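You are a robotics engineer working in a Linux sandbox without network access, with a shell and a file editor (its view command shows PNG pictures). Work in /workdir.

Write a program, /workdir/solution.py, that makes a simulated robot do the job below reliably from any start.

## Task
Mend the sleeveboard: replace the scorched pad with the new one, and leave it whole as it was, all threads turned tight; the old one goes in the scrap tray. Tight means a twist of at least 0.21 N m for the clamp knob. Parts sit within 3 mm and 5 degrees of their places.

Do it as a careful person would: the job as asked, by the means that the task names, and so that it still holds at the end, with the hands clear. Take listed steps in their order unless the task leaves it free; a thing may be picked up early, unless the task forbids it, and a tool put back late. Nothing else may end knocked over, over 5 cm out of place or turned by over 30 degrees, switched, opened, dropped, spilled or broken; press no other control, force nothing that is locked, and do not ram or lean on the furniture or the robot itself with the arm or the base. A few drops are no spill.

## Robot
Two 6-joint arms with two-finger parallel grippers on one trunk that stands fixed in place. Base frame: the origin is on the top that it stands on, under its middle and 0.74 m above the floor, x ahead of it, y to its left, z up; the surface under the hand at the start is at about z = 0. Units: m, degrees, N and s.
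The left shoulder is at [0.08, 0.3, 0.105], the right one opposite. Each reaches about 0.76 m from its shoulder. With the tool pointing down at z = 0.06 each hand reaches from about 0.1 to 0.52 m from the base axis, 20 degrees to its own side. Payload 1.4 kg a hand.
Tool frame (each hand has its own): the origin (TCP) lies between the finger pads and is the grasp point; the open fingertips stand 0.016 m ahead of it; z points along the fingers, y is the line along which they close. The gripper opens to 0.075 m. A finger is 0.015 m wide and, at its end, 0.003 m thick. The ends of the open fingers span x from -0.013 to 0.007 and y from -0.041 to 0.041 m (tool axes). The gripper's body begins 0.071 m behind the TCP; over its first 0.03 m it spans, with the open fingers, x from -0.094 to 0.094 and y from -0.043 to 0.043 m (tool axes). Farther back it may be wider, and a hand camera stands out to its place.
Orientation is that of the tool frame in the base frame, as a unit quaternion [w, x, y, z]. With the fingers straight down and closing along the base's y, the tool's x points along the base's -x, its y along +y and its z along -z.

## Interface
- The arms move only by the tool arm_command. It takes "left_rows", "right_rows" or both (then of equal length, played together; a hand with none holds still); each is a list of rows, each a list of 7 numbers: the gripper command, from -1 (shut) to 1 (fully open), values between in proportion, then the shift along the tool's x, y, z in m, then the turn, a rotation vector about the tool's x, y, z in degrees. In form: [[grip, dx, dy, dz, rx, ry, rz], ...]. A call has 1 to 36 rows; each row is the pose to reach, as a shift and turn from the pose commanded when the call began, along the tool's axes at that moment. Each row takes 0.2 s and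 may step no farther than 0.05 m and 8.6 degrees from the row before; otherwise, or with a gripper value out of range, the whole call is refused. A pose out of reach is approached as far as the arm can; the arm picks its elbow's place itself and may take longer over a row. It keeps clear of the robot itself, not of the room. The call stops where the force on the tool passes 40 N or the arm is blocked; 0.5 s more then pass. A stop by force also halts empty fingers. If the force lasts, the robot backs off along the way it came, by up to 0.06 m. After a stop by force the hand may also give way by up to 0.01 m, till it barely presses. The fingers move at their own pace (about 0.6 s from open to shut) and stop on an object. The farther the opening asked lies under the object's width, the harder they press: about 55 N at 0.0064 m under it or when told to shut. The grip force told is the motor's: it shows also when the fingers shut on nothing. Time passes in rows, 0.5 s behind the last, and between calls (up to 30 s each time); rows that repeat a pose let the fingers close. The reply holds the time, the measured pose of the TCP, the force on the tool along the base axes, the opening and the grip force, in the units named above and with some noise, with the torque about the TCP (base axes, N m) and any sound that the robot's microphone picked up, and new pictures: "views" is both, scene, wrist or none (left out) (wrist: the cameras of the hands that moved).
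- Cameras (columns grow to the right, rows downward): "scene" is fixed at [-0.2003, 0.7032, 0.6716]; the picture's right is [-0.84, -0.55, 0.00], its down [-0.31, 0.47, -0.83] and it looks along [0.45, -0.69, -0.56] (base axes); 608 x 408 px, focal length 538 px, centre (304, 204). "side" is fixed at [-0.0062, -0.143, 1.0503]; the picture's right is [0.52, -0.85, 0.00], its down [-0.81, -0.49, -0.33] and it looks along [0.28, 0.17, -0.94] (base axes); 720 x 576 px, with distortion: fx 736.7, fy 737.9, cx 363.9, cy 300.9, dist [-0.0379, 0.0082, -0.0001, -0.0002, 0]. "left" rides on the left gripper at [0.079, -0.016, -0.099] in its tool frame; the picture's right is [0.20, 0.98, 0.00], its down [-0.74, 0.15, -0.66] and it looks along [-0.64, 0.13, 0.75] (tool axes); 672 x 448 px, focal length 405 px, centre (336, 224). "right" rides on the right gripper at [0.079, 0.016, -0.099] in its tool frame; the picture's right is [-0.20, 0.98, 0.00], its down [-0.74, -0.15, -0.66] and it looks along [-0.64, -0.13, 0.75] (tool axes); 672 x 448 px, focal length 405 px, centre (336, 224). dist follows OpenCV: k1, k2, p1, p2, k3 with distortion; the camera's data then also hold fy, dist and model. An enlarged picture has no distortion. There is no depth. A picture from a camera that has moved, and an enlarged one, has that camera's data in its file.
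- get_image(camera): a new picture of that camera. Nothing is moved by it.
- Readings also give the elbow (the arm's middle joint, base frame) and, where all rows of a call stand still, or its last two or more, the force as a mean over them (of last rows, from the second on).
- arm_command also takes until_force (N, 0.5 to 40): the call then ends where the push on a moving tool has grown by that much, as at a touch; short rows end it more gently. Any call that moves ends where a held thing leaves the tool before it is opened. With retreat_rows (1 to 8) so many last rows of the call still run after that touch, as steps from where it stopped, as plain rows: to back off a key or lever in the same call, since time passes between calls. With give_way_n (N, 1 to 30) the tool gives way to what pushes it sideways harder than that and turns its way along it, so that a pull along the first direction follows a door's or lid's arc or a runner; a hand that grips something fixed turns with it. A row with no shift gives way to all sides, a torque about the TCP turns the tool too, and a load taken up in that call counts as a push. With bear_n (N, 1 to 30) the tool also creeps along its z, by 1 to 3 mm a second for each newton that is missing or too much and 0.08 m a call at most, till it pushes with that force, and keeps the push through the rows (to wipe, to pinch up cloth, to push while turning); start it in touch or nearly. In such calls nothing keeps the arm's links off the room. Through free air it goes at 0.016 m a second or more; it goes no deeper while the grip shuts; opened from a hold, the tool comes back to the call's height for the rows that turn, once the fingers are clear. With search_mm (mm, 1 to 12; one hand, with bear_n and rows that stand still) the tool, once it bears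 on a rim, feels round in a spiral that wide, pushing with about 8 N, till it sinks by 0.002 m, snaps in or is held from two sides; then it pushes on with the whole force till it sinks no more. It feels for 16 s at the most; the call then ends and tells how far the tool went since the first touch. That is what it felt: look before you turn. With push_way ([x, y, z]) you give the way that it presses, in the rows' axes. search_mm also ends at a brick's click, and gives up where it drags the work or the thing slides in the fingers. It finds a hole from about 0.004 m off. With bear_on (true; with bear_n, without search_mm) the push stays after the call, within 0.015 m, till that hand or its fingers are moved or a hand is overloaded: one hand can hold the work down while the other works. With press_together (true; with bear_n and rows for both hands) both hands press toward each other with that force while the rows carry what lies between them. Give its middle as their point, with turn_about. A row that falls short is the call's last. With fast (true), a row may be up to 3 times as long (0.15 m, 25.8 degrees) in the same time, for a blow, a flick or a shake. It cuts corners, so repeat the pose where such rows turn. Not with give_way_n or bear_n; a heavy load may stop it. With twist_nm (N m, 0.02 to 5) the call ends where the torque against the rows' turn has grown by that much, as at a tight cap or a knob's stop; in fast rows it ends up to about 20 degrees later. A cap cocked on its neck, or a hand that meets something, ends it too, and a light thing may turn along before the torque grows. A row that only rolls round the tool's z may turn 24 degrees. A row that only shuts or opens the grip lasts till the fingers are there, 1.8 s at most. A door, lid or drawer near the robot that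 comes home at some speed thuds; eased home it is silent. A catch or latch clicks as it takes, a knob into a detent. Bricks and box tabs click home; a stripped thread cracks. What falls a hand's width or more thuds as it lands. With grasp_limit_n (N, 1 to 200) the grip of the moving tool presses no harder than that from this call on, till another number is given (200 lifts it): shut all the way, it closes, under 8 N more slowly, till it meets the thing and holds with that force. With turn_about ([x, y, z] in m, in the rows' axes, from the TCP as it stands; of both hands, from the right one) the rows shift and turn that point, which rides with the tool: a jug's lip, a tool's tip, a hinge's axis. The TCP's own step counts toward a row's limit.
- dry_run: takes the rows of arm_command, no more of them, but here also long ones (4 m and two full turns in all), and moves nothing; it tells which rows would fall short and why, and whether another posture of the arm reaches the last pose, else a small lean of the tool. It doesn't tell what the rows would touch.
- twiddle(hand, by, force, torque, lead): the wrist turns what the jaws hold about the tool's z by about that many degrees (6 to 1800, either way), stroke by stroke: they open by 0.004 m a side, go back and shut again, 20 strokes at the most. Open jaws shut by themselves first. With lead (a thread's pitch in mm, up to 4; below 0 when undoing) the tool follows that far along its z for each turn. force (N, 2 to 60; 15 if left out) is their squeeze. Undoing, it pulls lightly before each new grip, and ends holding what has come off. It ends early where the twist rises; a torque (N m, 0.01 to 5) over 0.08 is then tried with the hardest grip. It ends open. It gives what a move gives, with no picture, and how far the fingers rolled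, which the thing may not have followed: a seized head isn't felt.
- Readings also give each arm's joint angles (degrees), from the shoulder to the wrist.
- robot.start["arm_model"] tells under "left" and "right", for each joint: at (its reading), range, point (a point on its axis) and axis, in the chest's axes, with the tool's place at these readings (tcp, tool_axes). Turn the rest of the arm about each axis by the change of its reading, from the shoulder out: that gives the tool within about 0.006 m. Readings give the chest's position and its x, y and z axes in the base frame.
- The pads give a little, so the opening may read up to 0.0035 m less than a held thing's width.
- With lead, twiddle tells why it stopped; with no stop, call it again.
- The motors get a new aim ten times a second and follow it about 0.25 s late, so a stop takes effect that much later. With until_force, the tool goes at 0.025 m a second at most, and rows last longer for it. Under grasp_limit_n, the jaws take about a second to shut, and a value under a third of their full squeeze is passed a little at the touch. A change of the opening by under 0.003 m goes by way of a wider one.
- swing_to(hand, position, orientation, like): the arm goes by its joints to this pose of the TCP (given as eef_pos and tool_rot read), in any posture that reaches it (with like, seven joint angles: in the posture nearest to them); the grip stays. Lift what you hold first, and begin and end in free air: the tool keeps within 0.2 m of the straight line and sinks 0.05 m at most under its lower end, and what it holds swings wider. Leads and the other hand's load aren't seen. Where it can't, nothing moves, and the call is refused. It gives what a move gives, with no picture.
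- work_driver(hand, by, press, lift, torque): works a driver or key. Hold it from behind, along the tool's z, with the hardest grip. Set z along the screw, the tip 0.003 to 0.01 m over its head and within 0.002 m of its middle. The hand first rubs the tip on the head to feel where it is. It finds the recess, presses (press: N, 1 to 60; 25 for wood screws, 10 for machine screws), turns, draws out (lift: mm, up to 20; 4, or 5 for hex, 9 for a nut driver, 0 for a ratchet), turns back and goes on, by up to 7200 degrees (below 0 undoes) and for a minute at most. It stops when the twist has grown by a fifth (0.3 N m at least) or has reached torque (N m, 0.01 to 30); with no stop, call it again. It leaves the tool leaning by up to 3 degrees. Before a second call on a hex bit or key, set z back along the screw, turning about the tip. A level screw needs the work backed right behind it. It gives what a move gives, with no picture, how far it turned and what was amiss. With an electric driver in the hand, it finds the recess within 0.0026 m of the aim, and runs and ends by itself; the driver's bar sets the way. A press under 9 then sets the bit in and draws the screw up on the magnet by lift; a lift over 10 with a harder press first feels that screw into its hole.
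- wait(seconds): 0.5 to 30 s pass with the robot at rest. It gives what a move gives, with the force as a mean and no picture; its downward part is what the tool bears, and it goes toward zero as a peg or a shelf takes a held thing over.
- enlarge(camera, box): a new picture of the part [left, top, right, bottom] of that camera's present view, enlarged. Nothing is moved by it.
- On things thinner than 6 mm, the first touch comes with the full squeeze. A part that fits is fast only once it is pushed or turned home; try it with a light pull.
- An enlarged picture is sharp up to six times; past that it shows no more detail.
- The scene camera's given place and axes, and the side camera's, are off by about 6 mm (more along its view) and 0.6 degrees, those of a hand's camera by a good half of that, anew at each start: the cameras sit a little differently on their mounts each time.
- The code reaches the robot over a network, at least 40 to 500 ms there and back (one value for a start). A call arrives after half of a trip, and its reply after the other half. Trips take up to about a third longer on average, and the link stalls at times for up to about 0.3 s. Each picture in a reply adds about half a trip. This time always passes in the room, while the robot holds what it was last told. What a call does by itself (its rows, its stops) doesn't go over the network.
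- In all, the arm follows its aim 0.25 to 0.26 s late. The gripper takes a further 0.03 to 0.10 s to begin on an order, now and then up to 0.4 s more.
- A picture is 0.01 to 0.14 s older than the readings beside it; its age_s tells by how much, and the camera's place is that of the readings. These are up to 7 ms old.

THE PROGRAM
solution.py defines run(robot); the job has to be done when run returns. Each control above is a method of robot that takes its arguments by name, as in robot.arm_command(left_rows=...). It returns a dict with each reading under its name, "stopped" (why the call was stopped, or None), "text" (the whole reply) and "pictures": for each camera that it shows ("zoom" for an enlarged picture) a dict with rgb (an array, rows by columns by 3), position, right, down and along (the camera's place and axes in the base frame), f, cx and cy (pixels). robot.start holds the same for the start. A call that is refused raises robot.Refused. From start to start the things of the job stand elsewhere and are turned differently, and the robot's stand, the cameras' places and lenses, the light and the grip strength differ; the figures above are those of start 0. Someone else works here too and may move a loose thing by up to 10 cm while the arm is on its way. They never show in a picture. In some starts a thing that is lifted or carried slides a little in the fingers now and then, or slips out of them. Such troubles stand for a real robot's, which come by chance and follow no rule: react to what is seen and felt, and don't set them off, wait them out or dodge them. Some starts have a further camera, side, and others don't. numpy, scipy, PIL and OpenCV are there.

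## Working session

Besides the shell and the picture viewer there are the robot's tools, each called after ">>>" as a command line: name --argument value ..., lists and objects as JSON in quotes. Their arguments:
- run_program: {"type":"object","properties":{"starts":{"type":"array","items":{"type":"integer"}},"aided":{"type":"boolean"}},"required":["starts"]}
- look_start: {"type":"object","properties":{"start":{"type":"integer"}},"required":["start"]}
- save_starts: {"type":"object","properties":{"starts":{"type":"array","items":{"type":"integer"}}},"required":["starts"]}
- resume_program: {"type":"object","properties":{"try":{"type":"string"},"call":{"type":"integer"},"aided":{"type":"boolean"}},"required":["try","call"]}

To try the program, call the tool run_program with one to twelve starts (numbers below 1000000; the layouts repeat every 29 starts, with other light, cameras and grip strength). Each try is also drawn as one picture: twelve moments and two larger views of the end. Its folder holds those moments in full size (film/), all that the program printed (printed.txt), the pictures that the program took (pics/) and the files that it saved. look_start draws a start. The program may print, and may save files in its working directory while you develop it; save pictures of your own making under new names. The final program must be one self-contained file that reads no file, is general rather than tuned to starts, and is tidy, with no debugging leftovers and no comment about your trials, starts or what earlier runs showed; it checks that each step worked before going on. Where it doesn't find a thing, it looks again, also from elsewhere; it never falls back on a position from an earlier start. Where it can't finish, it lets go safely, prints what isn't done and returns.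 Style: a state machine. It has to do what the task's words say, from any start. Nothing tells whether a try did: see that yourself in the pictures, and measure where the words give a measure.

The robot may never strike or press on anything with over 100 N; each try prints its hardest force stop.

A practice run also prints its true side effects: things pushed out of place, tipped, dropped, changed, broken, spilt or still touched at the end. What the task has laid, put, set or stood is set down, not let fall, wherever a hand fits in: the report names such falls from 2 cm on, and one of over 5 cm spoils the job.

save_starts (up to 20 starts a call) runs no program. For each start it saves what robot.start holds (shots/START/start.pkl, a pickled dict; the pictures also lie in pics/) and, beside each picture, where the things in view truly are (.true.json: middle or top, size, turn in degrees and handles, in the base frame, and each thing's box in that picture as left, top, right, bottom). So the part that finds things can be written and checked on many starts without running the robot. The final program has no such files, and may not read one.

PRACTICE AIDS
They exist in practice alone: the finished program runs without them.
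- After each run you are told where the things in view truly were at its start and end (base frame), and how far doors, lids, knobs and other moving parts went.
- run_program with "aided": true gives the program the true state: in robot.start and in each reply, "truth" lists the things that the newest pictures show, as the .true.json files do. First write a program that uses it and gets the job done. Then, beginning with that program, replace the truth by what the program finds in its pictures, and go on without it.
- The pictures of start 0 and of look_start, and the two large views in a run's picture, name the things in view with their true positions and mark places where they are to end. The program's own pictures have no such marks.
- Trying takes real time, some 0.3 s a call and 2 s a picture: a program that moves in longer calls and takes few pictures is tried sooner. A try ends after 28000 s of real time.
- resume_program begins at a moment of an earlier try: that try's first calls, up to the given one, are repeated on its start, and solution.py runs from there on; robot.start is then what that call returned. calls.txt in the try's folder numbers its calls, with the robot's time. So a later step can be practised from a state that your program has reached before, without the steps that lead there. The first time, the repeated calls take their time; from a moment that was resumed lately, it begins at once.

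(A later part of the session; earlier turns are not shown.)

```bash
cd /workdir && cat src/00_head.py src/10_geom.py src/20_vision.py
```

```text
"""Mend the sleeveboard: swap the scorched pad for the new one and clamp it down again.

Every part is found by fitting its outline to the camera pictures. The same fits calibrate the arms, whose motors
tell the place of the hand only roughly. A state machine (class Job) takes the board apart and builds it up again;
each state checks its result and names the state that follows.
"""
import itertools
from functools import partial

import cv2
import numpy as np
from scipy.spatial import ConvexHull
from scipy.spatial.transform import Rotation


# ---------------------------------------------------------------- poses (4 x 4 matrices, or stacks of them)

X, Y, Z = np.eye(3)
MM, DEG = 0.001, np.pi / 180


def rot(vector):
    vector = np.asarray(vector, float)
    return Rotation.from_rotvec(vector.reshape(-1, 3)).as_matrix().reshape(*vector.shape, 3)


def pose(place=(0, 0, 0), turn=np.eye(3)):
    T = np.zeros(np.broadcast_shapes(np.shape(place)[:-1], np.shape(turn)[:-2]) + (4, 4))
    T[..., :3, :3], T[..., :3, 3], T[..., 3, 3] = turn, place, 1
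    return T


def flat(x=0.0, y=0.0, z=0.0, yaw=0.0):
    return pose(np.stack(np.broadcast_arrays(x, y, z), -1), rot(np.multiply.outer(yaw, Z)))


def inv(T):
    back = np.swapaxes(T[..., :3, :3], -1, -2)
    return pose(-(back @ T[..., :3, 3:])[..., 0], back)


def twist(v):
    """The pose for a shift and a rotation vector."""
    return pose(v[..., :3], rot(v[..., 3:]))


def untwist(T):
    return np.concatenate([T[..., :3, 3], Rotation.from_matrix(T[..., :3, :3]).as_rotvec()], -1)


def adjoint(T):
    """Takes small twists from the frame T to the frame in which T is given."""
    A = np.kron(np.eye(2), T[:3, :3])
    A[:3, 3:] = np.cross(T[:3, 3], T[:3, :3].T).T
    return A


def carry(T, points):
    moved = np.asarray(points) @ np.swapaxes(T[..., :3, :3], -1, -2)
    return moved + (T[..., None, :3, 3] if T.ndim > 2 else T[:3, 3])


def shifted(T, by):
    return pose(T[..., :3, 3] + by, T[..., :3, :3])


def yaw_of(T):
    return np.arctan2(T[..., 1, 0], T[..., 0, 0])


def tilt_of(T):
    return np.arccos(np.clip(T[2, 2], -1, 1))


def wrap(angle):
    return (angle + np.pi) % (2 * np.pi) - np.pi


def unit(v):
    return v / (np.linalg.norm(v, axis=-1, keepdims=True) + 1e-12)


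def spread(shift, turn):
    """A twist's covariance from standard deviations in mm and degrees, each one number or one an axis."""
    return np.diag(np.r_[np.ones(3) * shift * MM, np.ones(3) * turn * DEG] ** 2)


# ---------------------------------------------------------------- the shapes of the things

STUDS = (0.07, 0.13)
BASE_TOP, WOOD_TOP, PAD_TOP, PLATE_TOP, STUD_TOP = 0.013, 0.085, 0.101, 0.113, 0.120
HOLE = 0.03
PITCH = 0.00125
TRAY_FLOOR = 0.004

# Each paint as log brightness, log red / green and log blue / green, compared with the table.
PAINTS = {"table": (0, 0, 0), "green": (-0.7, -0.1, -0.05), "wood": (-0.1, 0.25, -0.38), "cream": (0.05, 0.1, -0.3),
          "blue": (-0.15, -0.3, 0.2), "red": (-0.45, 0.85, 0.0), "black": (-1.0, 0, 0), "metal": (0, 0, 0)}
PAINT_NAMES = list(PAINTS)
OUTLINE, CREASE, MARK = range(3)


def arc(x, y, a, b, start, end, n):
    t = np.linspace(start, end, n) * DEG
    return np.c_[x + a * np.cos(t), y + b * np.sin(t)]


def disc(x, r, n=24):
    return arc(x, 0, r, r, 0, 360, n + 1)[:-1]


def slab(x0, x1, half, r):
    corners = [(x1 - r, half - r), (x0 + r, half - r), (x0 + r, r - half), (x1 - r, r - half)]
    return np.vstack([arc(x, y, r, r, 90 * k, 90 * k + 90, 5) for k, (x, y) in enumerate(corners)])


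def tongue(x0, x1, half, nose, r):
    c, s = arc(0, 0, 1, 1, 0, 180, 33).T
    tip = np.c_[x0 + nose * (1 - np.abs(s) ** 0.812), half * np.sign(c) * np.abs(c) ** 0.894]
    return np.vstack([arc(x1 - r, half - r, r, r, 0, 90, 3), tip, arc(x1 - r, r - half, r, r, 270, 360, 3)])


class Shape:
    """Convex solids, which hide what lies behind them, and points on their edges, which are sought in pictures."""

    def __init__(self):
        self.planes, self.paints, self.corners = [], [], []
        self.edges = np.zeros((0, 9))

    def solid(self, corners, paint):
        self.planes.append(np.unique(ConvexHull(corners).equations.round(7), axis=0))
        self.paints.append(PAINT_NAMES.index(paint))
        self.corners.append(corners)
        return self

    def add(self, other, T):
        points, along, solids = carry(T, other.edges[:, :3]), other.edges[:, 3:6] @ T[:3, :3].T, other.edges[:, 6]
        self.edges = np.vstack([self.edges, np.c_[points, along, solids + len(self.planes), other.edges[:, 7:]]])
        self.planes += [planes @ inv(T) for planes in other.planes]
        self.corners += [carry(T, corners) for corners in other.corners]
        self.paints += other.paints
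        return self

    def line(self, points, kind, step, bevel=0.0):
        """Edge points of the last solid, as rows of place, direction, solid, kind and bevel."""
        points = np.asarray(points, float)
        run = np.r_[0, np.cumsum(np.linalg.norm(np.diff(points, axis=0), axis=1))]
        n = max(1, round(run[-1] / step))
        at = (np.arange(n) + 0.5) * run[-1] / n
        along = lambda s: np.column_stack([np.interp(s, run, points[:, k]) for k in range(3)])
        tags = np.tile([len(self.planes) - 1, kind, bevel], (n, 1))
        self.edges = np.vstack([self.edges, np.c_[along(at), unit(along(at + step / 4) - along(at - step / 4)), tags]])
        return self

    def ring(self, outline, z, kind, step, bevel=0.0):
        return self.line(np.c_[np.vstack([outline, outline[:1]]), np.full(len(outline) + 1, z)], kind, step, bevel)

    def prism(self, outline, z0, z1, paint, step, top=OUTLINE, bevel=0.0, foot=True):
        self.solid(np.vstack([np.c_[outline, np.full(len(outline), z)] for z in (z0, z1)]), paint)
        self.ring(outline, z1, top, step, bevel)
        return self.ring(outline, z0, OUTLINE, step, bevel) if foot else self

    def holes(self, radius, z):
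        for x in (-HOLE, HOLE):
            self.ring(disc(x, radius), z, MARK, 0.002)
        return self


def frame_shape():
    shape = Shape().prism(slab(-0.1601, 0.1601, 0.0451, 0.015), 0, BASE_TOP, "green", 0.006, bevel=0.0048)
    shape.prism(slab(0.0507, 0.1495, 0.0192, 0.003), BASE_TOP, 0.0713, "wood", 0.006)
    shape.prism(tongue(-0.1435, 0.1541, 0.0227, 0.165, 0.004), 0.0713, WOOD_TOP, "wood", 0.004, bevel=0.0012)
    for x in STUDS:
        shape.prism(disc(x, 0.004, 16), WOOD_TOP, 0.1185, "metal", 0.002, foot=False)
        for side in (-0.004, 0.004):
            shape.line([(x, side, 0.110), (x, side, 0.118)], OUTLINE, 0.003)
        shape.prism(disc(x, 0.003, 16), 0.1185, STUD_TOP, "metal", 0.002, top=CREASE, foot=False)
    return shape


def pad_shape(paint):
    """The origin of a pad, as of the plate, lies on its underside, midway between the holes."""
    outline = tongue(-0.25, 0.0552, 0.0281, 0.17, 0.004)
    return Shape().prism(outline, 0, 0.016, paint, 0.004, CREASE, bevel=0.0005).holes(0.0047, 0.016)


def plate_shape():
    return Shape().prism(slab(-0.0519, 0.0519, 0.0219, 0.006), 0, 0.012, "metal", 0.003, CREASE, 0.0004).holes(0.0047, 0.012)


def knob_shape():
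    shape = Shape().prism(disc(0, 0.016), 0, 0.0107, "black", 0.002, bevel=0.0012)
    shape.prism(disc(0, 0.0153), 0.0107, 0.0147, "black", 0.002, foot=False)
    return shape.prism(disc(0, 0.009), 0.0147, 0.0178, "black", 0.002, foot=False)


FINGER = np.array([(5.2, 0, 15.9), (5.2, 2.9, 15.9), (5.7, 7.4, -11.4), (5.6, 21.6, -45), (5.6, 28, -70), (5.6, 0, -70),
                   (-7, 0, 15.5), (-54.9, 2.8, -38), (-75, 4, -70), (-33.7, 0.8, -16), (-55, 28, -70)]) * MM


def fingers_shape(opening):
    """Both fingers and the gripper's body, in the tool frame."""
    shape = Shape()
    for side in (-1, 1):
        v = (FINGER + Y * opening / 2) * (1, side, 1)
        root = v[0] + Z * (v[2, 2] - v[0, 2])
        shape.solid(np.vstack([v[[0, 1, 2, 6, 9]], root]), "black")
        shape.line(v[[0, 1, 2]], OUTLINE, 0.001).line(v[[0, 6, 9]], OUTLINE, 0.001)
        shape.solid(np.vstack([v[[2, 3, 4, 5, 7, 8, 9, 10]], root]), "black")
        shape.line(v[[2, 3]], OUTLINE, 0.002).line(v[[9, 7]], OUTLINE, 0.002)
    return shape.solid(np.array([(x, y, z) for x in (-0.094, 0.02) for y in (-0.05, 0.05) for z in (-0.1, -0.071)]), "black")


def hollow_tray():
    shape = Shape().prism(slab(-0.178, 0.178, 0.052, 0.012), 0, TRAY_FLOOR, "red", 0.1)
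    for x0, x1, y0, y1 in ((-0.176, 0.176, 0.05, 0.054), (0.176, 0.18, -0.05, 0.05)):
        for side in (-1, 1):
            shape.solid(np.array([(side * x, side * y, z) for x in (x0, x1) for y in (y0, y1) for z in (0, 0.0245)]), "red")
    return shape


KNOBS, PADS = ("first knob", "second knob"), ("old pad", "new pad")
SMALL = ("plate", *KNOBS)
SHAPES = {"frame": frame_shape(), "old pad": pad_shape("cream"), "new pad": pad_shape("blue"), "plate": plate_shape(),
          "tray": Shape().prism(slab(-0.18, 0.18, 0.0543, 0.012), 0, 0.0245, "red", 0.006, bevel=0.0035),
          **dict.fromkeys(KNOBS, knob_shape())}
BODIES = {**SHAPES, "tray": hollow_tray()}


# ---------------------------------------------------------------- fitting shapes to pictures

SCATTER = np.array([0.3, 0.07, 0.08])


def paint_contrasts():
    """For each pair of paints, the colour weights that give 1 across an edge between them; 0 if they look alike."""
    colours = np.array(list(PAINTS.values()))
    weights = np.zeros((len(colours), len(colours), 3))
    for i, inner in enumerate(colours):
        for j, outer in enumerate(colours):
            shiny = "metal" in (PAINT_NAMES[i], PAINT_NAMES[j])
            step = (outer - inner) / SCATTER * (0.6 if shiny else 1, 1, 1)
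            if np.linalg.norm(step) > 1.95:
                weights[i, j] = step / SCATTER / (step @ ((outer - inner) / SCATTER))
    return weights


CONTRAST = paint_contrasts()
ANY_CONTRAST = np.array([2.5, 3.0, 3.0])


class Picture:
    """A camera picture without distortion, with the camera's pose as the robot tells it."""

    def __init__(self, data):
        rgb = np.ascontiguousarray(data["rgb"])
        self.f, self.centre = float(data["f"]), np.array([data["cx"], data["cy"]]) - 0.5
        if data.get("dist") is not None:
            lens = lambda fy: np.array([[self.f, 0, self.centre[0]], [0, fy, self.centre[1]], [0, 0, 1]])
            rgb = cv2.undistort(rgb, lens(data.get("fy", self.f)), np.asarray(data["dist"], float), None, lens(self.f))
        axes = Rotation.from_matrix(np.array([data[k] for k in ("right", "down", "along")]).T).as_matrix()
        self.told = pose(data["position"], axes)
        self.rgb = rgb.astype(np.float32)
        self.size = np.array(rgb.shape[1::-1])
        logs = np.log(self.rgb + 0.1 * np.percentile(self.rgb, 75) + 2)
        self.colour = np.dstack([logs.mean(2), logs[..., 0] - logs[..., 1], logs[..., 2] - logs[..., 1]]).astype(np.float32)

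    def pixels(self, points):
        return points[..., :2] / np.maximum(points[..., 2:], 1e-3) * self.f + self.centre

    def rays(self, pixels):
        return np.concatenate([(pixels - self.centre) / self.f, np.ones_like(pixels[..., :1])], -1)

    def shows(self, pixels, margin=3):
        return np.all((pixels > margin) & (pixels < self.size - 1 - margin), axis=-1)

    def slopes(self, blur):
        """The colour's steps along the columns and the rows, after blurring."""
        soft = cv2.GaussianBlur(self.colour, (0, 0), blur)
        return [cv2.Sobel(soft, -1, dx, 1 - dx, scale=blur * 2.5 / 8) for dx in (1, 0)]


def sample(image, pixels):
    pixels = pixels.astype(np.float32)
    return cv2.remap(image, pixels[..., 0], pixels[..., 1], cv2.INTER_LINEAR, borderMode=cv2.BORDER_REPLICATE)


def cast(rays, scene):
    """What each ray from the camera meets first: depth, thing, solid and paint. The scene lists (shape, pose)."""
    depth = np.full(len(rays), np.inf)
    hit = np.tile([-1, -1, 0], (len(rays), 1))
    for thing, (shape, T) in enumerate(scene):
        eye, way = inv(T)[:3, 3], rays @ T[:3, :3]
        for solid, planes in enumerate(shape.planes):
            rate = way @ planes[:, :3].T
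            t = -(planes[:, :3] @ eye + planes[:, 3]) / np.where(np.abs(rate) < 1e-12, 1e-12, rate)
            enter, leave = np.where(rate < 0, t, 0).max(1), np.where(rate >= 0, t, np.inf).min(1)
            first = (enter < leave) & (enter < depth) & (enter > 0)
            depth[first], hit[first] = enter[first], (thing, solid, shape.paints[solid])
    return depth, hit[:, 0], hit[:, 1], hit[:, 2]


class Edges:
    """The edge points of a shape that a picture should show, and how they move with a twist of the shape."""

    def __init__(self, picture, shape, T, others, margin=4.0):
        rows = shape.edges
        points, along = carry(T, rows[:, :3]), rows[:, 3:6] @ T[:3, :3].T
        pixels = picture.pixels(points)
        keep = picture.shows(pixels) & (points[:, 2] > 0.03)
        rows, points, along, pixels = rows[keep], points[keep], along[keep], pixels[keep]
        across = unit(np.cross(points, along))
        normal = unit(across[:, :2])
        n, own, kind = len(rows), rows[:, 6].astype(int), rows[:, 7]
        probes = pixels + np.array([-1.5, 1.5, -margin, margin])[:, None, None] * normal
        depth, thing, solid, paint = (a.reshape(4, n) for a in cast(picture.rays(probes.reshape(-1, 2)), [(shape, T), *others]))
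        mine = (thing == 0) & (solid == own)
        inner = np.array(shape.paints)[own]
        outer = np.where(mine[0], paint[1], paint[0])
        hidden = ((depth < points[:, 2] - 0.004 - 2 * margin * points[:, 2] / picture.f) & ~mine).any(0)
        outline = (mine[0] != mine[1]) & (outer != inner) | (mine[0] != mine[1]) & (inner == PAINT_NAMES.index("metal"))
        within = mine[0] & mine[1] & (kind != OUTLINE) & (points @ T[:3, 2] < 0)
        keep = ~hidden & (outline & (kind != MARK) | within)
        normal = normal * np.where(mine[0], 1, -1)[:, None]
        upright = np.abs(across @ T[:3, 2])
        bevel = rows[:, 8] * (upright + np.sqrt(np.maximum(0, 1 - upright ** 2)) - 1) * picture.f / points[:, 2]
        weights = np.where(outline[:, None], CONTRAST[inner, outer], 0)
        self.pixels, self.normal = (pixels - bevel[:, None] * normal)[keep], normal[keep]
        self.weights, self.rows, points = weights[keep], rows[keep], points[keep]
        self.signed = self.weights.any(1)
        self.n = len(points)
        lens = np.zeros((self.n, 2, 3))
        lens[:, 0, 0] = lens[:, 1, 1] = 1
        lens[:, :, 2] = -points[:, :2] / points[:, 2:]
        shift = lens @ T[:3, :3] * (picture.f / points[:, 2])[:, None, None]
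        self.flow = np.concatenate([shift, np.cross(self.rows[:, None, :3], shift)], 2)
        self.rate = np.einsum("ni,nij->nj", self.normal, self.flow)

    def response(self, steps):
        """How much the colour steps (point, try, colour) look like the expected edges; about 1 for a full one."""
        return np.where(self.signed[:, None], np.maximum(0, np.einsum("ntc,nc->nt", steps, self.weights)),
                        np.linalg.norm(steps * ANY_CONTRAST, axis=2))

    def rate_twists(self, slopes, twists):
        pixels = self.pixels[:, None] + np.swapaxes(self.flow @ twists.T, 1, 2)
        steps = sum(sample(slopes[k], pixels) * self.normal[:, None, None, k] for k in (0, 1))
        return saturate(self.response(steps), 0.4).mean(0)

    def candidates(self, picture, reach):
        """Edges in the picture along each point's normal: their offsets in pixels and their strengths."""
        offsets = np.arange(-reach - 3, reach + 3.1, 0.5)
        side = self.normal[:, ::-1] * (1, -1)
        lines = self.pixels[:, None] + offsets[:, None] * self.normal[:, None]
        kernel = np.arange(-7, 8) * np.exp(-0.5 * (np.arange(-7, 8) / 2.0) ** 2)
        kernel = (kernel / kernel[8:].sum()).astype(np.float32)[None]

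        def steps(image):
            profile = sum(sample(image, lines + k * side[:, None]) for k in (-1.2, 0, 1.2)) / 3
            return cv2.filter2D(profile, -1, kernel, borderType=cv2.BORDER_REPLICATE)

        response = self.response(steps(picture.colour))
        mid = response[:, 1:-1]
        peak = (mid > response[:, :-2]) & (mid >= response[:, 2:]) & (np.abs(offsets[1:-1]) <= reach)
        best = np.argsort(-(mid * peak), axis=1)[:, :4]
        strength = np.take_along_axis(mid * peak, best, 1)
        plain = np.linalg.norm(steps(picture.rgb), axis=2)
        window = np.clip(best[..., None] + 1 + np.arange(-3, 4), 0, len(offsets) - 1)
        mass = np.take_along_axis(plain[:, None], window, 2) ** 4 + 1e-9
        where = (offsets[window] * mass).sum(2) / mass.sum(2)
        return where, saturate(strength, 0.25) * (0.3 + 0.7 * strength / (strength[:, :1] + 1e-9))


def saturate(response, half):
    return response ** 2 / (response ** 2 + half ** 2)


class Fit:
    """A pose in the camera's frame, the information that the picture gave on it, and the share of edges found."""

    def __init__(self, T, information=None, pull=None, share=0.0, n=0):
        self.T, self.information, self.pull, self.share, self.n = T, information, pull, share, n


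def refine(picture, shape, T, guess, cov, others, schedule):
    """Draws the shape to the nearest edges, more narrowly from round to round."""
    prior = np.linalg.inv(cov)
    for widths in schedule:
        edges = Edges(picture, shape, T, others)
        if edges.n < 12:
            return Fit(T)
        where, strength = edges.candidates(picture, 2.5 * widths[0] + 1)
        trust = min(1.0, 60 / edges.n)
        away, step = untwist(inv(guess) @ T), np.zeros(6)
        for width in np.repeat(widths, 3):
            miss = where - (edges.rate @ step)[:, None]
            like = strength * np.exp(-0.5 * (miss / width) ** 2)
            weight = like / (like.sum(1, keepdims=True) + 0.15)
            scale = trust / max(0.6, 0.6 * width) ** 2
            information = scale * (edges.rate.T * weight.sum(1)) @ edges.rate
            pull = scale * edges.rate.T @ (weight * where).sum(1)
            step = np.linalg.solve(information + prior, pull - prior @ away)
        T = T @ twist(step)
    miss = where - (edges.rate @ step)[:, None]
    share = np.minimum(1, 1.5 * strength * np.exp(-0.5 * (miss / 1.2) ** 2)).max(1).mean()
    fit = Fit(T, information, pull - information @ step, share, edges.n)
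    fit.edges, fit.miss, fit.weight = edges, miss, weight
    return fit


def fit_shape(picture, shape, guess, cov, others=()):
    """The pose of a shape near a guess with that covariance: a random search, then the best tries are refined."""
    edges = Edges(picture, shape, guess, others, margin=8.0)
    if edges.n < 12:
        return Fit(guess)
    random = np.random.default_rng(0)
    root = np.linalg.cholesky(cov)
    doubt = np.sqrt(np.mean(np.sum((edges.rate @ root) ** 2, axis=1)))
    starts = [np.zeros(6)]
    if doubt > 1.5:
        tries = random.normal(size=(int(np.clip(30 * doubt ** 2, 300, 3000)), 6)) * 1.3
        for blur in (np.clip(doubt / 4, 2, 5), 2.5, 1.5):
            score = edges.rate_twists(picture.slopes(blur), tries @ root.T) - 0.002 * (tries ** 2).sum(1)
            best = tries[np.argsort(-score)[:40]]
            nudge = np.linalg.inv(np.eye(6) + (edges.rate @ root).T @ (edges.rate @ root) / edges.n / (0.7 * blur) ** 2)
            tries = np.vstack([best, np.repeat(best, 20, 0) + random.normal(size=(800, 6)) @ np.linalg.cholesky(nudge).T * 0.6])
        starts = []
        for v in best @ root.T:
            if len(starts) < 3 and all(np.sqrt(np.mean((edges.rate @ (v - s)) ** 2)) > 3 for s in starts):
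                starts.append(v)
    fits = [refine(picture, shape, guess @ twist(v), guess, cov, others, [(3, 2), (2, 1.3), (1.3, 0.9)]) for v in starts]
    strain = lambda fit: np.sum(np.linalg.solve(root, untwist(inv(guess) @ fit.T)) ** 2)
    return max(fits, key=lambda fit: fit.share * min(1, fit.n / edges.n) ** 0.5 - 0.003 * strain(fit))
```

```bash
cd /workdir && cat src/30_chain.py src/40_world.py src/50_arm.py
```

```text
# ---------------------------------------------------------------- kinematics

class Chain:
    """An arm's joints: one about the vertical, three about parallel level axes, and two that cross in the wrist.

    Places in the plane of the arm are complex numbers: outward + 1j * upward.
    """

    def __init__(self, model, chest):
        joints = [k for k, (low, high) in enumerate(model["range"]) if high > low]
        self.at, self.limits = np.array(model["at"])[joints] * DEG, np.array(model["range"])[joints].T * DEG
        points, axes = np.array(model["point"])[joints] + chest, unit(np.array(model["axis"])[joints])
        self.foot, self.level = points[0] * (1, 1, 0), unit(axes[1] * (1, 1, 0))
        self.out = np.cross(self.level, Z)
        self.signs = np.sign(np.r_[axes[0] @ Z, axes[1:4] @ self.level, 1, 1])
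        self.nod = unit(axes[4] - self.level * (axes[4] @ self.level))
        self.roll = unit(axes[5] - self.nod * (axes[5] @ self.nod))
        wrist = points[5] + self.roll * ((points[4] - points[5]) @ self.roll)
        self.links = np.diff(np.r_[0, (np.vstack([points[1:4], wrist]) - self.foot) @ (self.out + 1j * Z)])
        self.turn = Rotation.from_matrix(np.array(model["tool_axes"]).T).as_matrix()
        self.wrist = self.turn.T @ (wrist - model["tcp"] - chest)

    def bones(self, q):
        """The places of shoulder, elbow, forearm's end and wrist."""
        d = (q - self.at) * self.signs
        pitch = np.cumsum(d[..., :4], -1) - d[..., :1]
        places = np.cumsum(self.links * np.exp(-1j * pitch), -1)[..., None]
        return self.foot + places.real * (rot(d[..., :1] * Z) @ self.out)[..., None, :] + places.imag * Z

    def tool(self, q):
        d = (q - self.at) * self.signs
        turn = rot(d[..., :1] * Z) @ rot(d[..., 1:4].sum(-1, keepdims=True) * self.level)
        turn = turn @ rot(d[..., 4:5] * self.nod) @ rot(d[..., 5:] * self.roll) @ self.turn
        return pose(self.bones(q)[..., 3, :] - turn @ self.wrist, turn)

    def joints(self, T):
        """The joint angles for a tool pose; where it is too far, the elbow is straight and thus out of its range."""
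        turn = T[..., :3, :3] @ self.turn.T
        wrist = T[..., :3, 3] + T[..., :3, :3] @ self.wrist - self.foot
        swing = np.angle(wrist @ (self.out + 1j * self.level))
        turn = rot(-swing[..., None] * Z) @ turn
        plane, hand = self.out + 1j * Z, np.sign(self.nod @ np.cross(self.level, self.roll))
        pitch = -np.angle(hand * np.cross(self.level, turn @ self.roll) @ plane / (self.nod @ plane))
        base, upper, fore, last = self.links
        span = np.hypot(wrist[..., 0], wrist[..., 1]) + 1j * wrist[..., 2] - last * np.exp(-1j * pitch) - base
        bend = -np.arccos(np.clip((abs(span) ** 2 - abs(upper) ** 2 - abs(fore) ** 2) / (2 * abs(upper * fore)), -1, 1))
        shoulder = -np.angle(span / (abs(upper) + abs(fore) * np.exp(1j * bend)) / upper)
        elbow = np.angle(fore / upper) - bend
        turn = rot(-pitch[..., None] * self.level) @ turn
        nod = np.angle(turn @ self.roll @ (self.roll + 1j * np.cross(self.nod, self.roll)))
        roll = -np.angle(self.nod @ turn @ (self.nod + 1j * np.cross(self.roll, self.nod)))
        return self.at + self.signs * np.stack([swing, shoulder, elbow, pitch - shoulder - elbow, nod, roll], -1)

    def room(self, q):
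        """How far the joint that is nearest to an end of its range stays from it."""
        return np.minimum(q - self.limits[0], self.limits[1] - q).min(-1)


# ---------------------------------------------------------------- what is known

JOINT_OFFSET = np.diag((np.array([1.3, 1.3, 1.2, 1.6, 2.2, 4.0]) * DEG) ** 2)
JOINT_DRIFT = np.diag((np.array([0.12, 0.1, 0.1, 0.18, 0.2, 0.18]) * DEG) ** 2)
LOST = "lost"


class World:
    """A Kalman filter over the errors of the arms' feet and joints, and the poses of cameras and things.

    Each camera and thing has a parent that carries it: a hand, another thing, None for the table, or LOST.
    """

    def __init__(self):
        self.x, self.P = np.zeros(0), np.zeros((0, 0))
        self.slots, self.parents, self.bases, self.arms = {}, {}, {}, {}
        self.renew("trunk", spread(6, np.array([0.5, 1.2, 2])))

    def renew(self, key, cov):
        if key not in self.slots:
            self.slots[key] = slice(len(self.x), len(self.x) + 6)
            self.x, self.P = np.pad(self.x, (0, 6)), np.pad(self.P, (0, 6))
        slot = self.slots[key]
        self.x[slot] = self.P[slot] = self.P[:, slot] = 0
        self.P[slot, slot] = cov

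    def add_arm(self, arm):
        self.arms[arm.side] = arm
        self.renew((arm.side, "foot"), spread(3, 0.35))
        self.renew((arm.side, "offset"), JOINT_OFFSET)
        self.renew((arm.side, "drift"), JOINT_DRIFT)

    def put(self, name, parent, T, cov):
        self.parents[name], self.bases[name] = parent, T
        self.renew(name, cov)

    def forget(self, name):
        """The thing is no longer known to be anywhere; its place stays that where it was last."""
        self.put(name, LOST, self.place(name), spread(1, 1))

    def known(self, name):
        return name is None or name in self.arms or name in self.parents and self.known(self.parents[name])

    def things(self):
        return [name for name in SHAPES if self.known(name)]

    def children(self, parent):
        return [name for name in SHAPES if self.parents.get(name, LOST) == parent]

    def joint_error(self, side, x):
        return x[..., self.slots[side, "offset"]] + x[..., self.slots[side, "drift"]]

    def stand(self, side, x):
        """Takes poses from where an arm's model has its foot to where that truly stands."""
        foot = pose(self.arms[side].chain.foot)
        return twist(x[..., self.slots["trunk"]]) @ foot @ twist(x[..., self.slots[side, "foot"]]) @ inv(foot)

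    def drift(self, side, travel):
        """The part of the joint errors that depends on the posture fades as the arm moves on."""
        slot, kept = self.slots[side, "drift"], np.exp(-travel / (20 * DEG))
        self.x[slot] *= kept
        self.P[slot] *= kept
        self.P[:, slot] *= kept
        self.P[slot, slot] += (1 - kept ** 2) * JOINT_DRIFT

    def local(self, name, x=None):
        return self.bases[name] @ twist((self.x if x is None else x)[..., self.slots[name]])

    def place(self, name, x=None):
        x = self.x if x is None else x
        if name in (None, LOST):
            return np.eye(4)
        if name in self.arms:
            arm = self.arms[name]
            return self.stand(name, x) @ arm.chain.tool(arm.q + arm.slack + self.joint_error(name, x))
        return self.place(self.parents[name], x) @ self.local(name, x)

    def between(self, a, b):
        """The pose of b in the frame of a, and how it changes with the filter's state."""
        xs = self.x + 1e-5 * np.eye(len(self.x) + 1, len(self.x), -1)
        T = inv(self.place(a, xs)) @ self.place(b, xs)
        return T[0], untwist(inv(T[0]) @ T[1:]).T / 1e-5

    def doubt(self, name):
        """The standard deviations of a pose in its parent's frame."""
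        return np.sqrt(np.diag(self.P)[self.slots[name]])

    def observe(self, a, b, T, information, pull=0.0, noise=0.0):
        """Takes in that b stands at T in the frame of a; pull is the slope that the evidence still has there."""
        before = self.x
        for _ in range(3):
            guess, H = self.between(a, b)
            gain = self.P @ H.T @ np.linalg.inv(np.eye(6) + information @ (H @ self.P @ H.T + noise))
            self.x = before + gain @ (information @ (untwist(inv(guess) @ T) + H @ (self.x - before)) + pull)
        self.P = self.P - gain @ information @ H @ self.P
        self.P = (self.P + self.P.T) / 2

    def attach(self, name, parent):
        self.bases[name], H = self.between(parent, name)
        change = np.eye(len(self.x))
        change[self.slots[name]] = H
        self.P = change @ self.P @ change.T
        self.x[self.slots[name]], self.parents[name] = 0, parent

    def loosen(self, name, cov):
        self.P[self.slots[name], self.slots[name]] += cov


# ---------------------------------------------------------------- moving an arm

OPEN = 0.075
DOWN = pose(turn=np.diag([-1.0, 1.0, -1.0]))
BACKLASH = np.array([0.17, 0, 0, 0, 0, 0]) * DEG
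FRICTION = np.array([0.25, 0.48, 0.45, 0.36, 0.26, 0.33]) * DEG


class Trouble(Exception):
    """A step did not give what it should."""


class Arm:
    """Moves one arm through true joint angles, making up for the joints' offsets, friction and backlash."""

    def __init__(self, robot, world, side):
        self.robot, self.world, self.side = robot, world, side
        self.outward = 1 if side == "left" else -1
        self.chain = Chain(robot.start["arm_model"][side], np.array(robot.start["chest position"]))
        self.q = self.aim = self.chain.joints(self.reading(robot.start))
        self.slack, self.sag, self.friction = np.zeros(6), np.zeros(6), FRICTION
        self.grip = 1.0
        world.add_arm(self)
        self.note(robot.start)

    def reading(self, reply):
        turn = Rotation.from_quat(np.roll(reply[self.side + "_tool_rot"], -1))
        return pose(reply[self.side + "_eef_pos"], turn.as_matrix())

    def note(self, reply, passed=()):
        """Takes in a reply's readings; passed are the motor angles on the way there."""
        q = self.chain.joints(self.reading(reply))
        for step in np.diff([self.q, *passed, q], axis=0):
            self.slack = np.clip(self.slack - step, -BACKLASH, BACKLASH)
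        self.world.drift(self.side, np.abs(q - self.q).max())
        self.q, self.opening = q, reply[self.side + "_opening"]
        self.force, self.torque = (np.array(reply[f"{self.side}_wrist_{key}"]) for key in ("force", "torque"))

    @property
    def error(self):
        return self.world.joint_error(self.side, self.world.x)

    @property
    def angles(self):
        return self.q + self.slack + self.error

    @property
    def tool(self):
        return self.world.place(self.side)

    @property
    def held(self):
        return next(iter(self.world.children(self.side)), None)

    @property
    def stand(self):
        return self.world.stand(self.side, self.world.x)

    def joints(self, T):
        return self.chain.joints(inv(self.stand) @ T)

    def tool_at(self, angles):
        return self.stand @ self.chain.tool(angles)

    def bones(self, angles):
        return carry(self.stand, self.chain.bones(angles))

    def room(self, angles):
        return self.chain.room(angles - self.error)

    def easy_lag(self, share=1.0):
        """The motors' lag behind their aim, without what goes into a push."""
        return self.sag + share * np.clip(self.aim - self.q - self.sag, -self.friction, self.friction)

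    def play(self, path, free=True, **options):
        """Plays rows of true joint angles and tells whether they ran to their end.

        In free air the joints' sag and friction are learned anew. In touch they are kept, so that the push stays known.
        """
        for start in range(0, len(path), 35):
            part = path[start:start + 35]
            way, ways, last = np.zeros(6), [], self.angles
            for angles in part:
                moves = np.abs(angles - last) > 0.05 * DEG
                way, last = np.where(moves, np.sign(angles - last), way), np.where(moves, angles, last)
                ways.append(way)
            ways = np.array(ways)
            motors = part - self.error + np.where(ways, ways * BACKLASH, -self.slack)
            idle = self.aim - self.q if free else self.easy_lag()
            aims = motors + np.where(ways, self.sag + ways * self.friction, idle)
            aims = np.clip(aims, self.chain.limits[0] + 0.3 * DEG, self.chain.limits[1] - 0.3 * DEG)
            if not self.send(np.vstack([aims, aims[-1]]), motors[:-1], **options):
                return False
            if free:
                miss = np.clip(self.aim - self.q - self.sag - way * self.friction, -0.8 * DEG, 0.8 * DEG) * np.abs(way)
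                self.sag = self.sag + 0.6 * miss
                self.friction = np.clip(self.friction + 0.06 * way * miss, FRICTION / 2, FRICTION * 2)
        return True

    def send(self, aims, passed=(), **options):
        """Sends motor angles as rows, with more rows in between where a step would be too long."""
        longest = np.array([0.045, 8 * DEG]) * (3 if options.get("fast") else 1)
        ends = np.vstack([self.aim, aims])
        poses = self.chain.tool(ends)
        steps = np.linalg.norm(untwist(inv(poses[:-1]) @ poses[1:]).reshape(-1, 2, 3), axis=2)
        counts = (steps / longest).max(1).astype(int) + 1
        aims = np.vstack([np.linspace(a, b, n + 1)[1:] for a, b, n in zip(ends, ends[1:], counts)])
        for start in range(0, len(aims), 36):
            part = aims[start:start + 36]
            rows = untwist(inv(self.chain.tool(self.aim)) @ self.chain.tool(part)) / [1, 1, 1, DEG, DEG, DEG]
            rows = np.c_[np.full(len(rows), self.grip), rows].round(6)
            reply = self.robot.arm_command(**{self.side + "_rows": rows.tolist()}, **options)
            self.stopped = reply["stopped"] or ("out of reach" in reply["text"] and "out of reach")
            self.note(reply, passed if not self.stopped and start + 36 >= len(aims) else ())
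            self.aim = self.q if self.stopped else part[-1]
            if self.stopped:
                return False
        return True

    def pause(self):
        self.note(self.robot.wait(seconds=0.5))

    def ease(self):
        """Takes back the push with which the hand bears on something."""
        self.send((self.q + self.easy_lag(0.5))[None])

    def jaws(self, opening, limit=200):
        self.grip = float(np.clip(2 * opening / OPEN - 1, -1, 1))
        self.send(self.aim[None], grasp_limit_n=limit)

    def off(self, T):
        """How far the hand is from a pose; a turn counts by its effect a hand's width away."""
        miss = untwist(inv(self.tool) @ T)
        return np.linalg.norm(miss * [1, 1, 1, 0.06, 0.06, 0.06])

    def straight(self, T, step=0.012, free=True, **options):
        start = self.tool
        turn = untwist(inv(start) @ T)[3:]
        n = int(max(np.linalg.norm(T[:3, 3] - start[:3, 3]) / step, np.linalg.norm(turn) / (6 * DEG), 1)) + 1
        share = np.linspace(0, 1, n + 1)[1:, None]
        poses = pose(start[:3, 3] + share * (T[:3, 3] - start[:3, 3]), start[:3, :3] @ rot(share * turn))
        return self.play(self.joints(poses), free, **options)

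    def reach(self, T, within=0.0015, step=0.012):
        """Goes straight to a pose in free air and corrects until it is there."""
        for attempt in range(6):
            if self.off(T) < within:
                return
            if attempt > 1 and self.off(T) > 0.008:
                break
            if not self.straight(T, step) and self.stopped != "out of reach":
                raise Trouble(f"the {self.side} arm was stopped: {self.stopped}")
        if self.off(T) > within + 0.004:
            raise Trouble(f"the {self.side} hand does not get to its place")
```

```bash
cd /workdir && cat src/60_eyes.py
```

```text
# ---------------------------------------------------------------- looking

CELL = 0.005
GRID = np.stack(np.meshgrid(np.arange(-0.15, 0.75, CELL), np.arange(-0.8, 0.85, CELL)), -1)
BALL = unit(np.array([v for v in np.ndindex(3, 3, 3) if v != (1, 1, 1)]) - 1.0)[::2]
BALL = np.vstack([BALL, -BALL])
CAMERA_BOX = np.array([(x, y, z) for x in (0.02, 0.115) for y in (-0.04, 0.04) for z in (-0.135, -0.085)])
RESTING = spread(np.array([0, 0, 0.4]), np.array([0.1, 0.1, 0]))
ROUGH = spread(np.array([7, 7, 0.4]), np.array([0.1, 0.1, 4]))
PUSHED = spread(np.array([6, 6, 0]), np.array([0, 0, 3]))
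SLID = spread(np.array([5, 0.5, 4]), np.array([0.5, 5, 0.5]))
LENGTHWISE = np.array([-1, 1, -2, 2, -3, 3, -4, 4, -5, 5]) * 0.018
PICTURE_NOISE = spread(0.15, 0.05)


def arm_shape(arm, angles):
    """The whole arm, in the base frame."""
    tool, shape = arm.tool_at(angles), Shape()
    bones = [arm.chain.foot, *arm.bones(angles), carry(tool, (arm.chain.wrist[0], 0, -0.12))]
    for a, b in zip(bones, bones[1:]):
        shape.solid(np.vstack([a + 0.048 * BALL, b + 0.048 * BALL]), "metal")
    return shape.solid(carry(tool, CAMERA_BOX), "black").add(fingers_shape(arm.opening), tool)


def in_hand(T, cov):
    """A covariance about the finger pads, as that of a thing at T in the tool frame."""
    A = adjoint(inv(T) @ flat(z=0.009))
    return A @ cov @ A.T


def cells(points):
    return ((points[..., :2] - GRID[0, 0]) / CELL).round().astype(int)


def grow(image, by):
    size = 2 * round(by) + 1
    return cv2.dilate(image, cv2.getStructuringElement(cv2.MORPH_ELLIPSE, (size, size)))


def paint_evidence(colour, paint):
    """From 0 to 1, how clearly colours that are compared with the table's show a paint."""
    if paint == "metal":
        steps = [cv2.Sobel(colour, -1, dx, 1 - dx, scale=0.25) * ANY_CONTRAST for dx in (1, 0)]
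        return saturate(np.sqrt(sum(step ** 2 for step in steps).sum(2)), 0.35).astype(np.float32)
    way, seen = PAINTS[paint] / SCATTER, colour / SCATTER
    along = seen @ unit(way)
    alike = np.clip((along / (np.linalg.norm(seen, axis=2) + 1e-6) - 0.6) / 0.2, 0, 1)
    return (alike * np.clip((along / np.linalg.norm(way) - 0.3) / 0.3, 0, 1)).astype(np.float32)


def template(shape, cell):
    """A shape from above, as layers of height, paint, points and weights; a ring round each layer counts against it."""
    reach = np.abs(np.vstack(shape.corners)[:, :2]).max(0) + 0.03
    points = np.stack(np.meshgrid(*(np.arange(-r, r, cell) for r in reach)), -1)
    layers, covered = {}, False
    for k in np.argsort([-corners[:, 2].max() for corners in shape.corners]):
        top, planes = shape.corners[k][:, 2].max(), shape.planes[k]
        inside = (points @ planes[:, :2].T + (top - 0.0005) * planes[:, 2] + planes[:, 3]).max(2) < 0
        layer = layers.setdefault(PAINT_NAMES[shape.paints[k]], [top, False, False])
        layer[1:] = layer[1] | inside & ~np.array(covered), layer[2] | inside
        covered = covered | inside
    if len(layers) > 1:
        layers.pop("metal", None)
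    for paint, (top, shown, inside) in layers.items():
        near, far = (grow(inside.astype(np.uint8), by / cell) > 0 for by in (0.010, 0.024))
        pro = shape.edges[shape.edges[:, 2] > top - 0.001, :2] if paint == "metal" else points[shown]
        contra = points[far & ~near]
        if len(pro) > 30:
            weights = np.r_[np.full(len(pro), 1 / len(pro)), np.full(len(contra), -0.6 / len(contra))]
            yield top, paint, np.vstack([pro, contra]), weights * (2 if top > 0.05 and paint != "black" else 1)


class View:
    """A picture that has just been taken."""

    def __init__(self, world, camera, data):
        self.world, self.camera, self.picture = world, camera + " camera", Picture(data)
        if self.camera not in world.parents:
            parent = camera if camera in world.arms else None
            mount = inv(world.place(parent)) @ self.picture.told
            world.put(self.camera, parent, mount, spread(np.array([2.2, 2.2, 5]), 0.3) * (1 if parent else 6))
        self.robot = [(arm_shape(arm, arm.angles), arm.tool, arm.side) for arm in world.arms.values()]

    def scene(self, without=()):
        """The robot and the known things, as shapes with their poses in the camera's frame."""
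        world, back = self.world, inv(self.world.place(self.camera))
        robot = [(shape, back @ world.place(side) @ inv(tool)) for shape, tool, side in self.robot]
        return robot + [(BODIES[name], back @ world.place(name)) for name in world.things() if name not in without]

    def uncovered(self, without=()):
        """The pixels that neither the robot nor a known thing covers."""
        mask = np.zeros(self.picture.size[::-1], np.uint8)
        for shape, T in self.scene(without):
            for corners in shape.corners:
                points = carry(T, corners)
                if points[:, 2].min() > 0.002:
                    pixels = np.clip(self.picture.pixels(points), -5000, 5000).astype(np.int32)
                    cv2.fillConvexPoly(mask, cv2.convexHull(pixels), 1)
        if self.world.parents[self.camera]:
            mask[-len(mask) // 7:] = 1
        return 1 - grow(mask, 5).astype(np.float32)

    def from_above(self, image, grid, z):
        """An image of the picture's size laid onto a level grid; 0 where the picture does not reach."""
        points = carry(inv(self.world.place(self.camera)), np.dstack([grid, np.full(grid.shape[:2], z)]))
        pixels = self.picture.pixels(points)
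        return (sample(image, pixels).T * (self.picture.shows(pixels) & (points[..., 2] > 0.03)).T).T

    def tinted(self, uncovered):
        """The picture's colours compared with the table's; None if too little of the table shows."""
        colour = cv2.GaussianBlur(self.picture.colour, (0, 0), 1.0)
        near = GRID[(np.abs(GRID[:, 0, 1]) < 0.6)][:, np.abs(GRID[0, :, 0] - 0.24) < 0.22]
        seen = self.from_above(colour, near, 0)[self.from_above(uncovered, near, 0) > 0.99]
        if len(seen) < 200:
            return None
        table = np.median(seen, 0)
        for _ in range(3):
            table = np.average(seen, 0, np.exp(-np.sum(((seen - table) / SCATTER) ** 2, 1)) + 1e-9)
        return (colour - table).astype(np.float32)


class Eyes:
    """Takes pictures, finds and follows the things in them, and notes where the table is bare."""

    def __init__(self, robot, world):
        self.robot, self.world = robot, world
        self.fixed = [camera for camera in robot.start["pictures"] if camera not in world.arms]
        self.bare, self.seen = np.zeros((2, *GRID.shape[:2]), np.float32)
        self.finger_fits = dict.fromkeys(world.arms, 0)
        views = {camera: View(world, camera, data) for camera, data in robot.start["pictures"].items()}
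        self.lenses = {camera: view.picture for camera, view in views.items()}
        for view in views.values():
            self.note_fingers(view)

    def view(self, camera):
        if camera in self.world.arms:
            self.world.arms[camera].pause()
        view = View(self.world, camera, self.robot.get_image(camera=camera)["pictures"][camera])
        self.note_fingers(view)
        return view

    def overviews(self):
        return [self.view(camera) for camera in self.fixed]

    def note_fingers(self, view):
        """The open fingers in a hand's picture tell how its camera sits."""
        side = self.world.parents[view.camera]
        if side and self.finger_fits[side] < 4 and self.world.arms[side].opening > OPEN - 0.001:
            guess, H = self.world.between(view.camera, side)
            noise = spread(0.3, 0.15)
            fit = fit_shape(view.picture, fingers_shape(OPEN), guess, H @ self.world.P @ H.T + noise)
            if fit.share > 0.7:
                self.world.observe(view.camera, side, fit.T, fit.information, fit.pull, noise)
                self.finger_fits[side] += 1

    def note_table(self, view):
        uncovered = view.uncovered()
        colour = view.tinted(uncovered)
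        if colour is not None:
            plain = (np.abs(colour - (-0.2, 0, 0)) < (0.6, 0.085, 0.095)).all(2) & (paint_evidence(colour, "metal") < 0.3)
            plain = 1 - grow((~plain & (uncovered > 0)).astype(np.uint8), 3).astype(np.float32)
            distance = np.linalg.norm(GRID - self.world.place(view.camera)[:2, 3], axis=2)
            weight = (view.from_above(uncovered, GRID, 0) > 0.99) * np.clip((0.55 - distance) / 0.3, 0, 1)
            self.bare += 0.4 * weight * (view.from_above(plain, GRID, 0) - self.bare)
            self.seen += 0.4 * weight * (1 - self.seen)

    def group(self, name):
        """A thing and the parts whose places on it are well known: their names and their joint shape."""
        names, shape = [name], Shape().add(SHAPES[name], np.eye(4))
        for child in self.world.children(name):
            if self.world.doubt(child)[:3].max() < 0.3 * MM and (child in KNOBS or self.world.doubt(child)[5] < 0.2 * DEG):
                names.append(child)
                shape.add(SHAPES[child], self.world.local(child))
        return names, shape

    def track(self, view, name):
        """Follows a thing in a view: True if it is there, False if it is missing, None if the view can't tell."""
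        world = self.world
        names, shape = self.group(name)
        others, parent = view.scene(names), world.parents[name]
        guess, H = world.between(view.camera, name)
        cov = H @ world.P @ H.T + PICTURE_NOISE
        if Edges(view.picture, shape, guess, others).n < 20:
            return None
        best = fit = fit_shape(view.picture, shape, guess, cov, others)
        loose = in_hand(world.local(name), SLID) if parent in world.arms else PUSHED
        for shift in (0, *LENGTHWISE) if parent != "frame" else ():
            if shift and (best.share > 0.86 or parent or name in SMALL):
                break
            moved = fit_shape(view.picture, shape, guess @ flat(shift), cov + loose, others)
            enough = moved.share * moved.n > fit.share * fit.n + 3 if shift else moved.n > 0.7 * fit.n
            if enough and moved.share > max(0.6, best.share, fit.share + max(0.04, 5 / (moved.n + 1))):
                best, way = moved, shift
        if best is not fit:
            world.loosen(name, loose + spread(X * way / MM, 0))
            fit = best
        if fit.share < (0.35 if name in KNOBS and parent == "frame" else 0.55):
            return False
        world.observe(view.camera, name, fit.T, fit.information, fit.pull, PICTURE_NOISE)
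        return True

    def candidates(self, views, name, z, around):
        """The places at height z where the colours in the views match a thing best."""
        names, shape = self.group(name)
        small = name in SMALL
        cell, grid = CELL, GRID
        if small:
            cell, steps = 0.0025, np.arange(-0.3, 0.3, 0.0025)
            grid = np.stack(np.meshgrid(steps, steps), -1) + around[:2]
        layers = list(template(shape, cell))
        maps = np.zeros((len(layers), *grid.shape[:2]), np.float32)
        for view in views:
            uncovered = view.uncovered([other for other in self.world.things() if other in names or z > 0 or not small])
            colour = view.tinted(view.uncovered(names))
            for k, (top, paint, _, _) in enumerate(layers if colour is not None else ()):
                evidence = cv2.GaussianBlur(paint_evidence(colour, paint), (0, 0), 1.0)
                evidence = grow(evidence, 4) if paint == "blue" else evidence
                maps[k] += view.from_above(evidence * uncovered, grid, z + top)
        yaws = np.arange(0, 1 if name in KNOBS else 180 if name in ("plate", "tray") else 360, 5) * DEG
        scores = np.zeros((len(yaws), *grid.shape[:2]), np.float32)
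        for score, yaw in zip(scores, yaws):
            for image, (_, _, points, weights) in zip(maps, layers):
                at = (points @ rot(Z * yaw)[:2, :2].T / cell).round().astype(int)
                half = np.abs(at).max(0)
                kernel = np.zeros(2 * half[::-1] + 1, np.float32)
                np.add.at(kernel, tuple((at + half).T[::-1]), weights)
                score += cv2.filter2D(image, -1, kernel, borderType=cv2.BORDER_CONSTANT)
        scores *= (grid[..., 0] > 0.02) & (grid[..., 0] < 0.58) & (np.abs(grid[..., 1]) < 0.68)
        for _ in range(4):
            k, row, column = np.unravel_index(scores.argmax(), scores.shape)
            if scores.max() > 0.15:
                yield flat(*grid[row, column], z, yaws[k])
            near = np.linalg.norm(grid - grid[row, column], axis=2) < (0.015 if small else 0.16)
            scores[np.abs(wrap(yaws - yaws[k])) < 40 * DEG] *= ~near

    def proof(self, views, name):
        """How much the views speak for a thing near the place that it is given."""
        world, (names, shape), proof = self.world, self.group(name), 0
        for view in views:
            guess, H = world.between(view.camera, name)
            fit = fit_shape(view.picture, shape, guess, H @ world.P @ H.T + PICTURE_NOISE, view.scene(names))
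            proof += max(0, fit.share - 0.55) * fit.n / len(SHAPES[name].edges)
        return proof

    def find(self, views, name, heights=(0.0,), hints=(), refuted=()):
        """Searches the views for a thing at these heights, and tries hints (pose, covariance); tells if it was found."""
        world, best = self.world, (0.04, None)
        world.forget(name)
        last = world.place(name)
        guesses = [(T, ROUGH) for z in heights for T in self.candidates(views, name, z, last[:3, 3])]
        for T, cov in [*hints, *guesses]:
            if name in ("plate", "tray") and abs(wrap(yaw_of(T) - yaw_of(last))) > np.pi / 2:
                T = T @ flat(yaw=np.pi)
            world.put(name, None, T, cov)
            doubt = 1 + (name in SMALL) * np.sum((T - last)[:2, 3] ** 2) / 0.2 ** 2
            doubt *= 3 ** sum(np.linalg.norm((T - wrong)[:3, 3]) < 0.03 for wrong in refuted)
            best = max(best, (self.proof(views, name) / doubt, (T, cov)), key=lambda pair: pair[0])
        if best[1]:
            world.put(name, None, *best[1])
            if any([self.track(view, name) for view in views]):
                return True
        world.put(name, LOST, last, ROUGH)
        return False
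```

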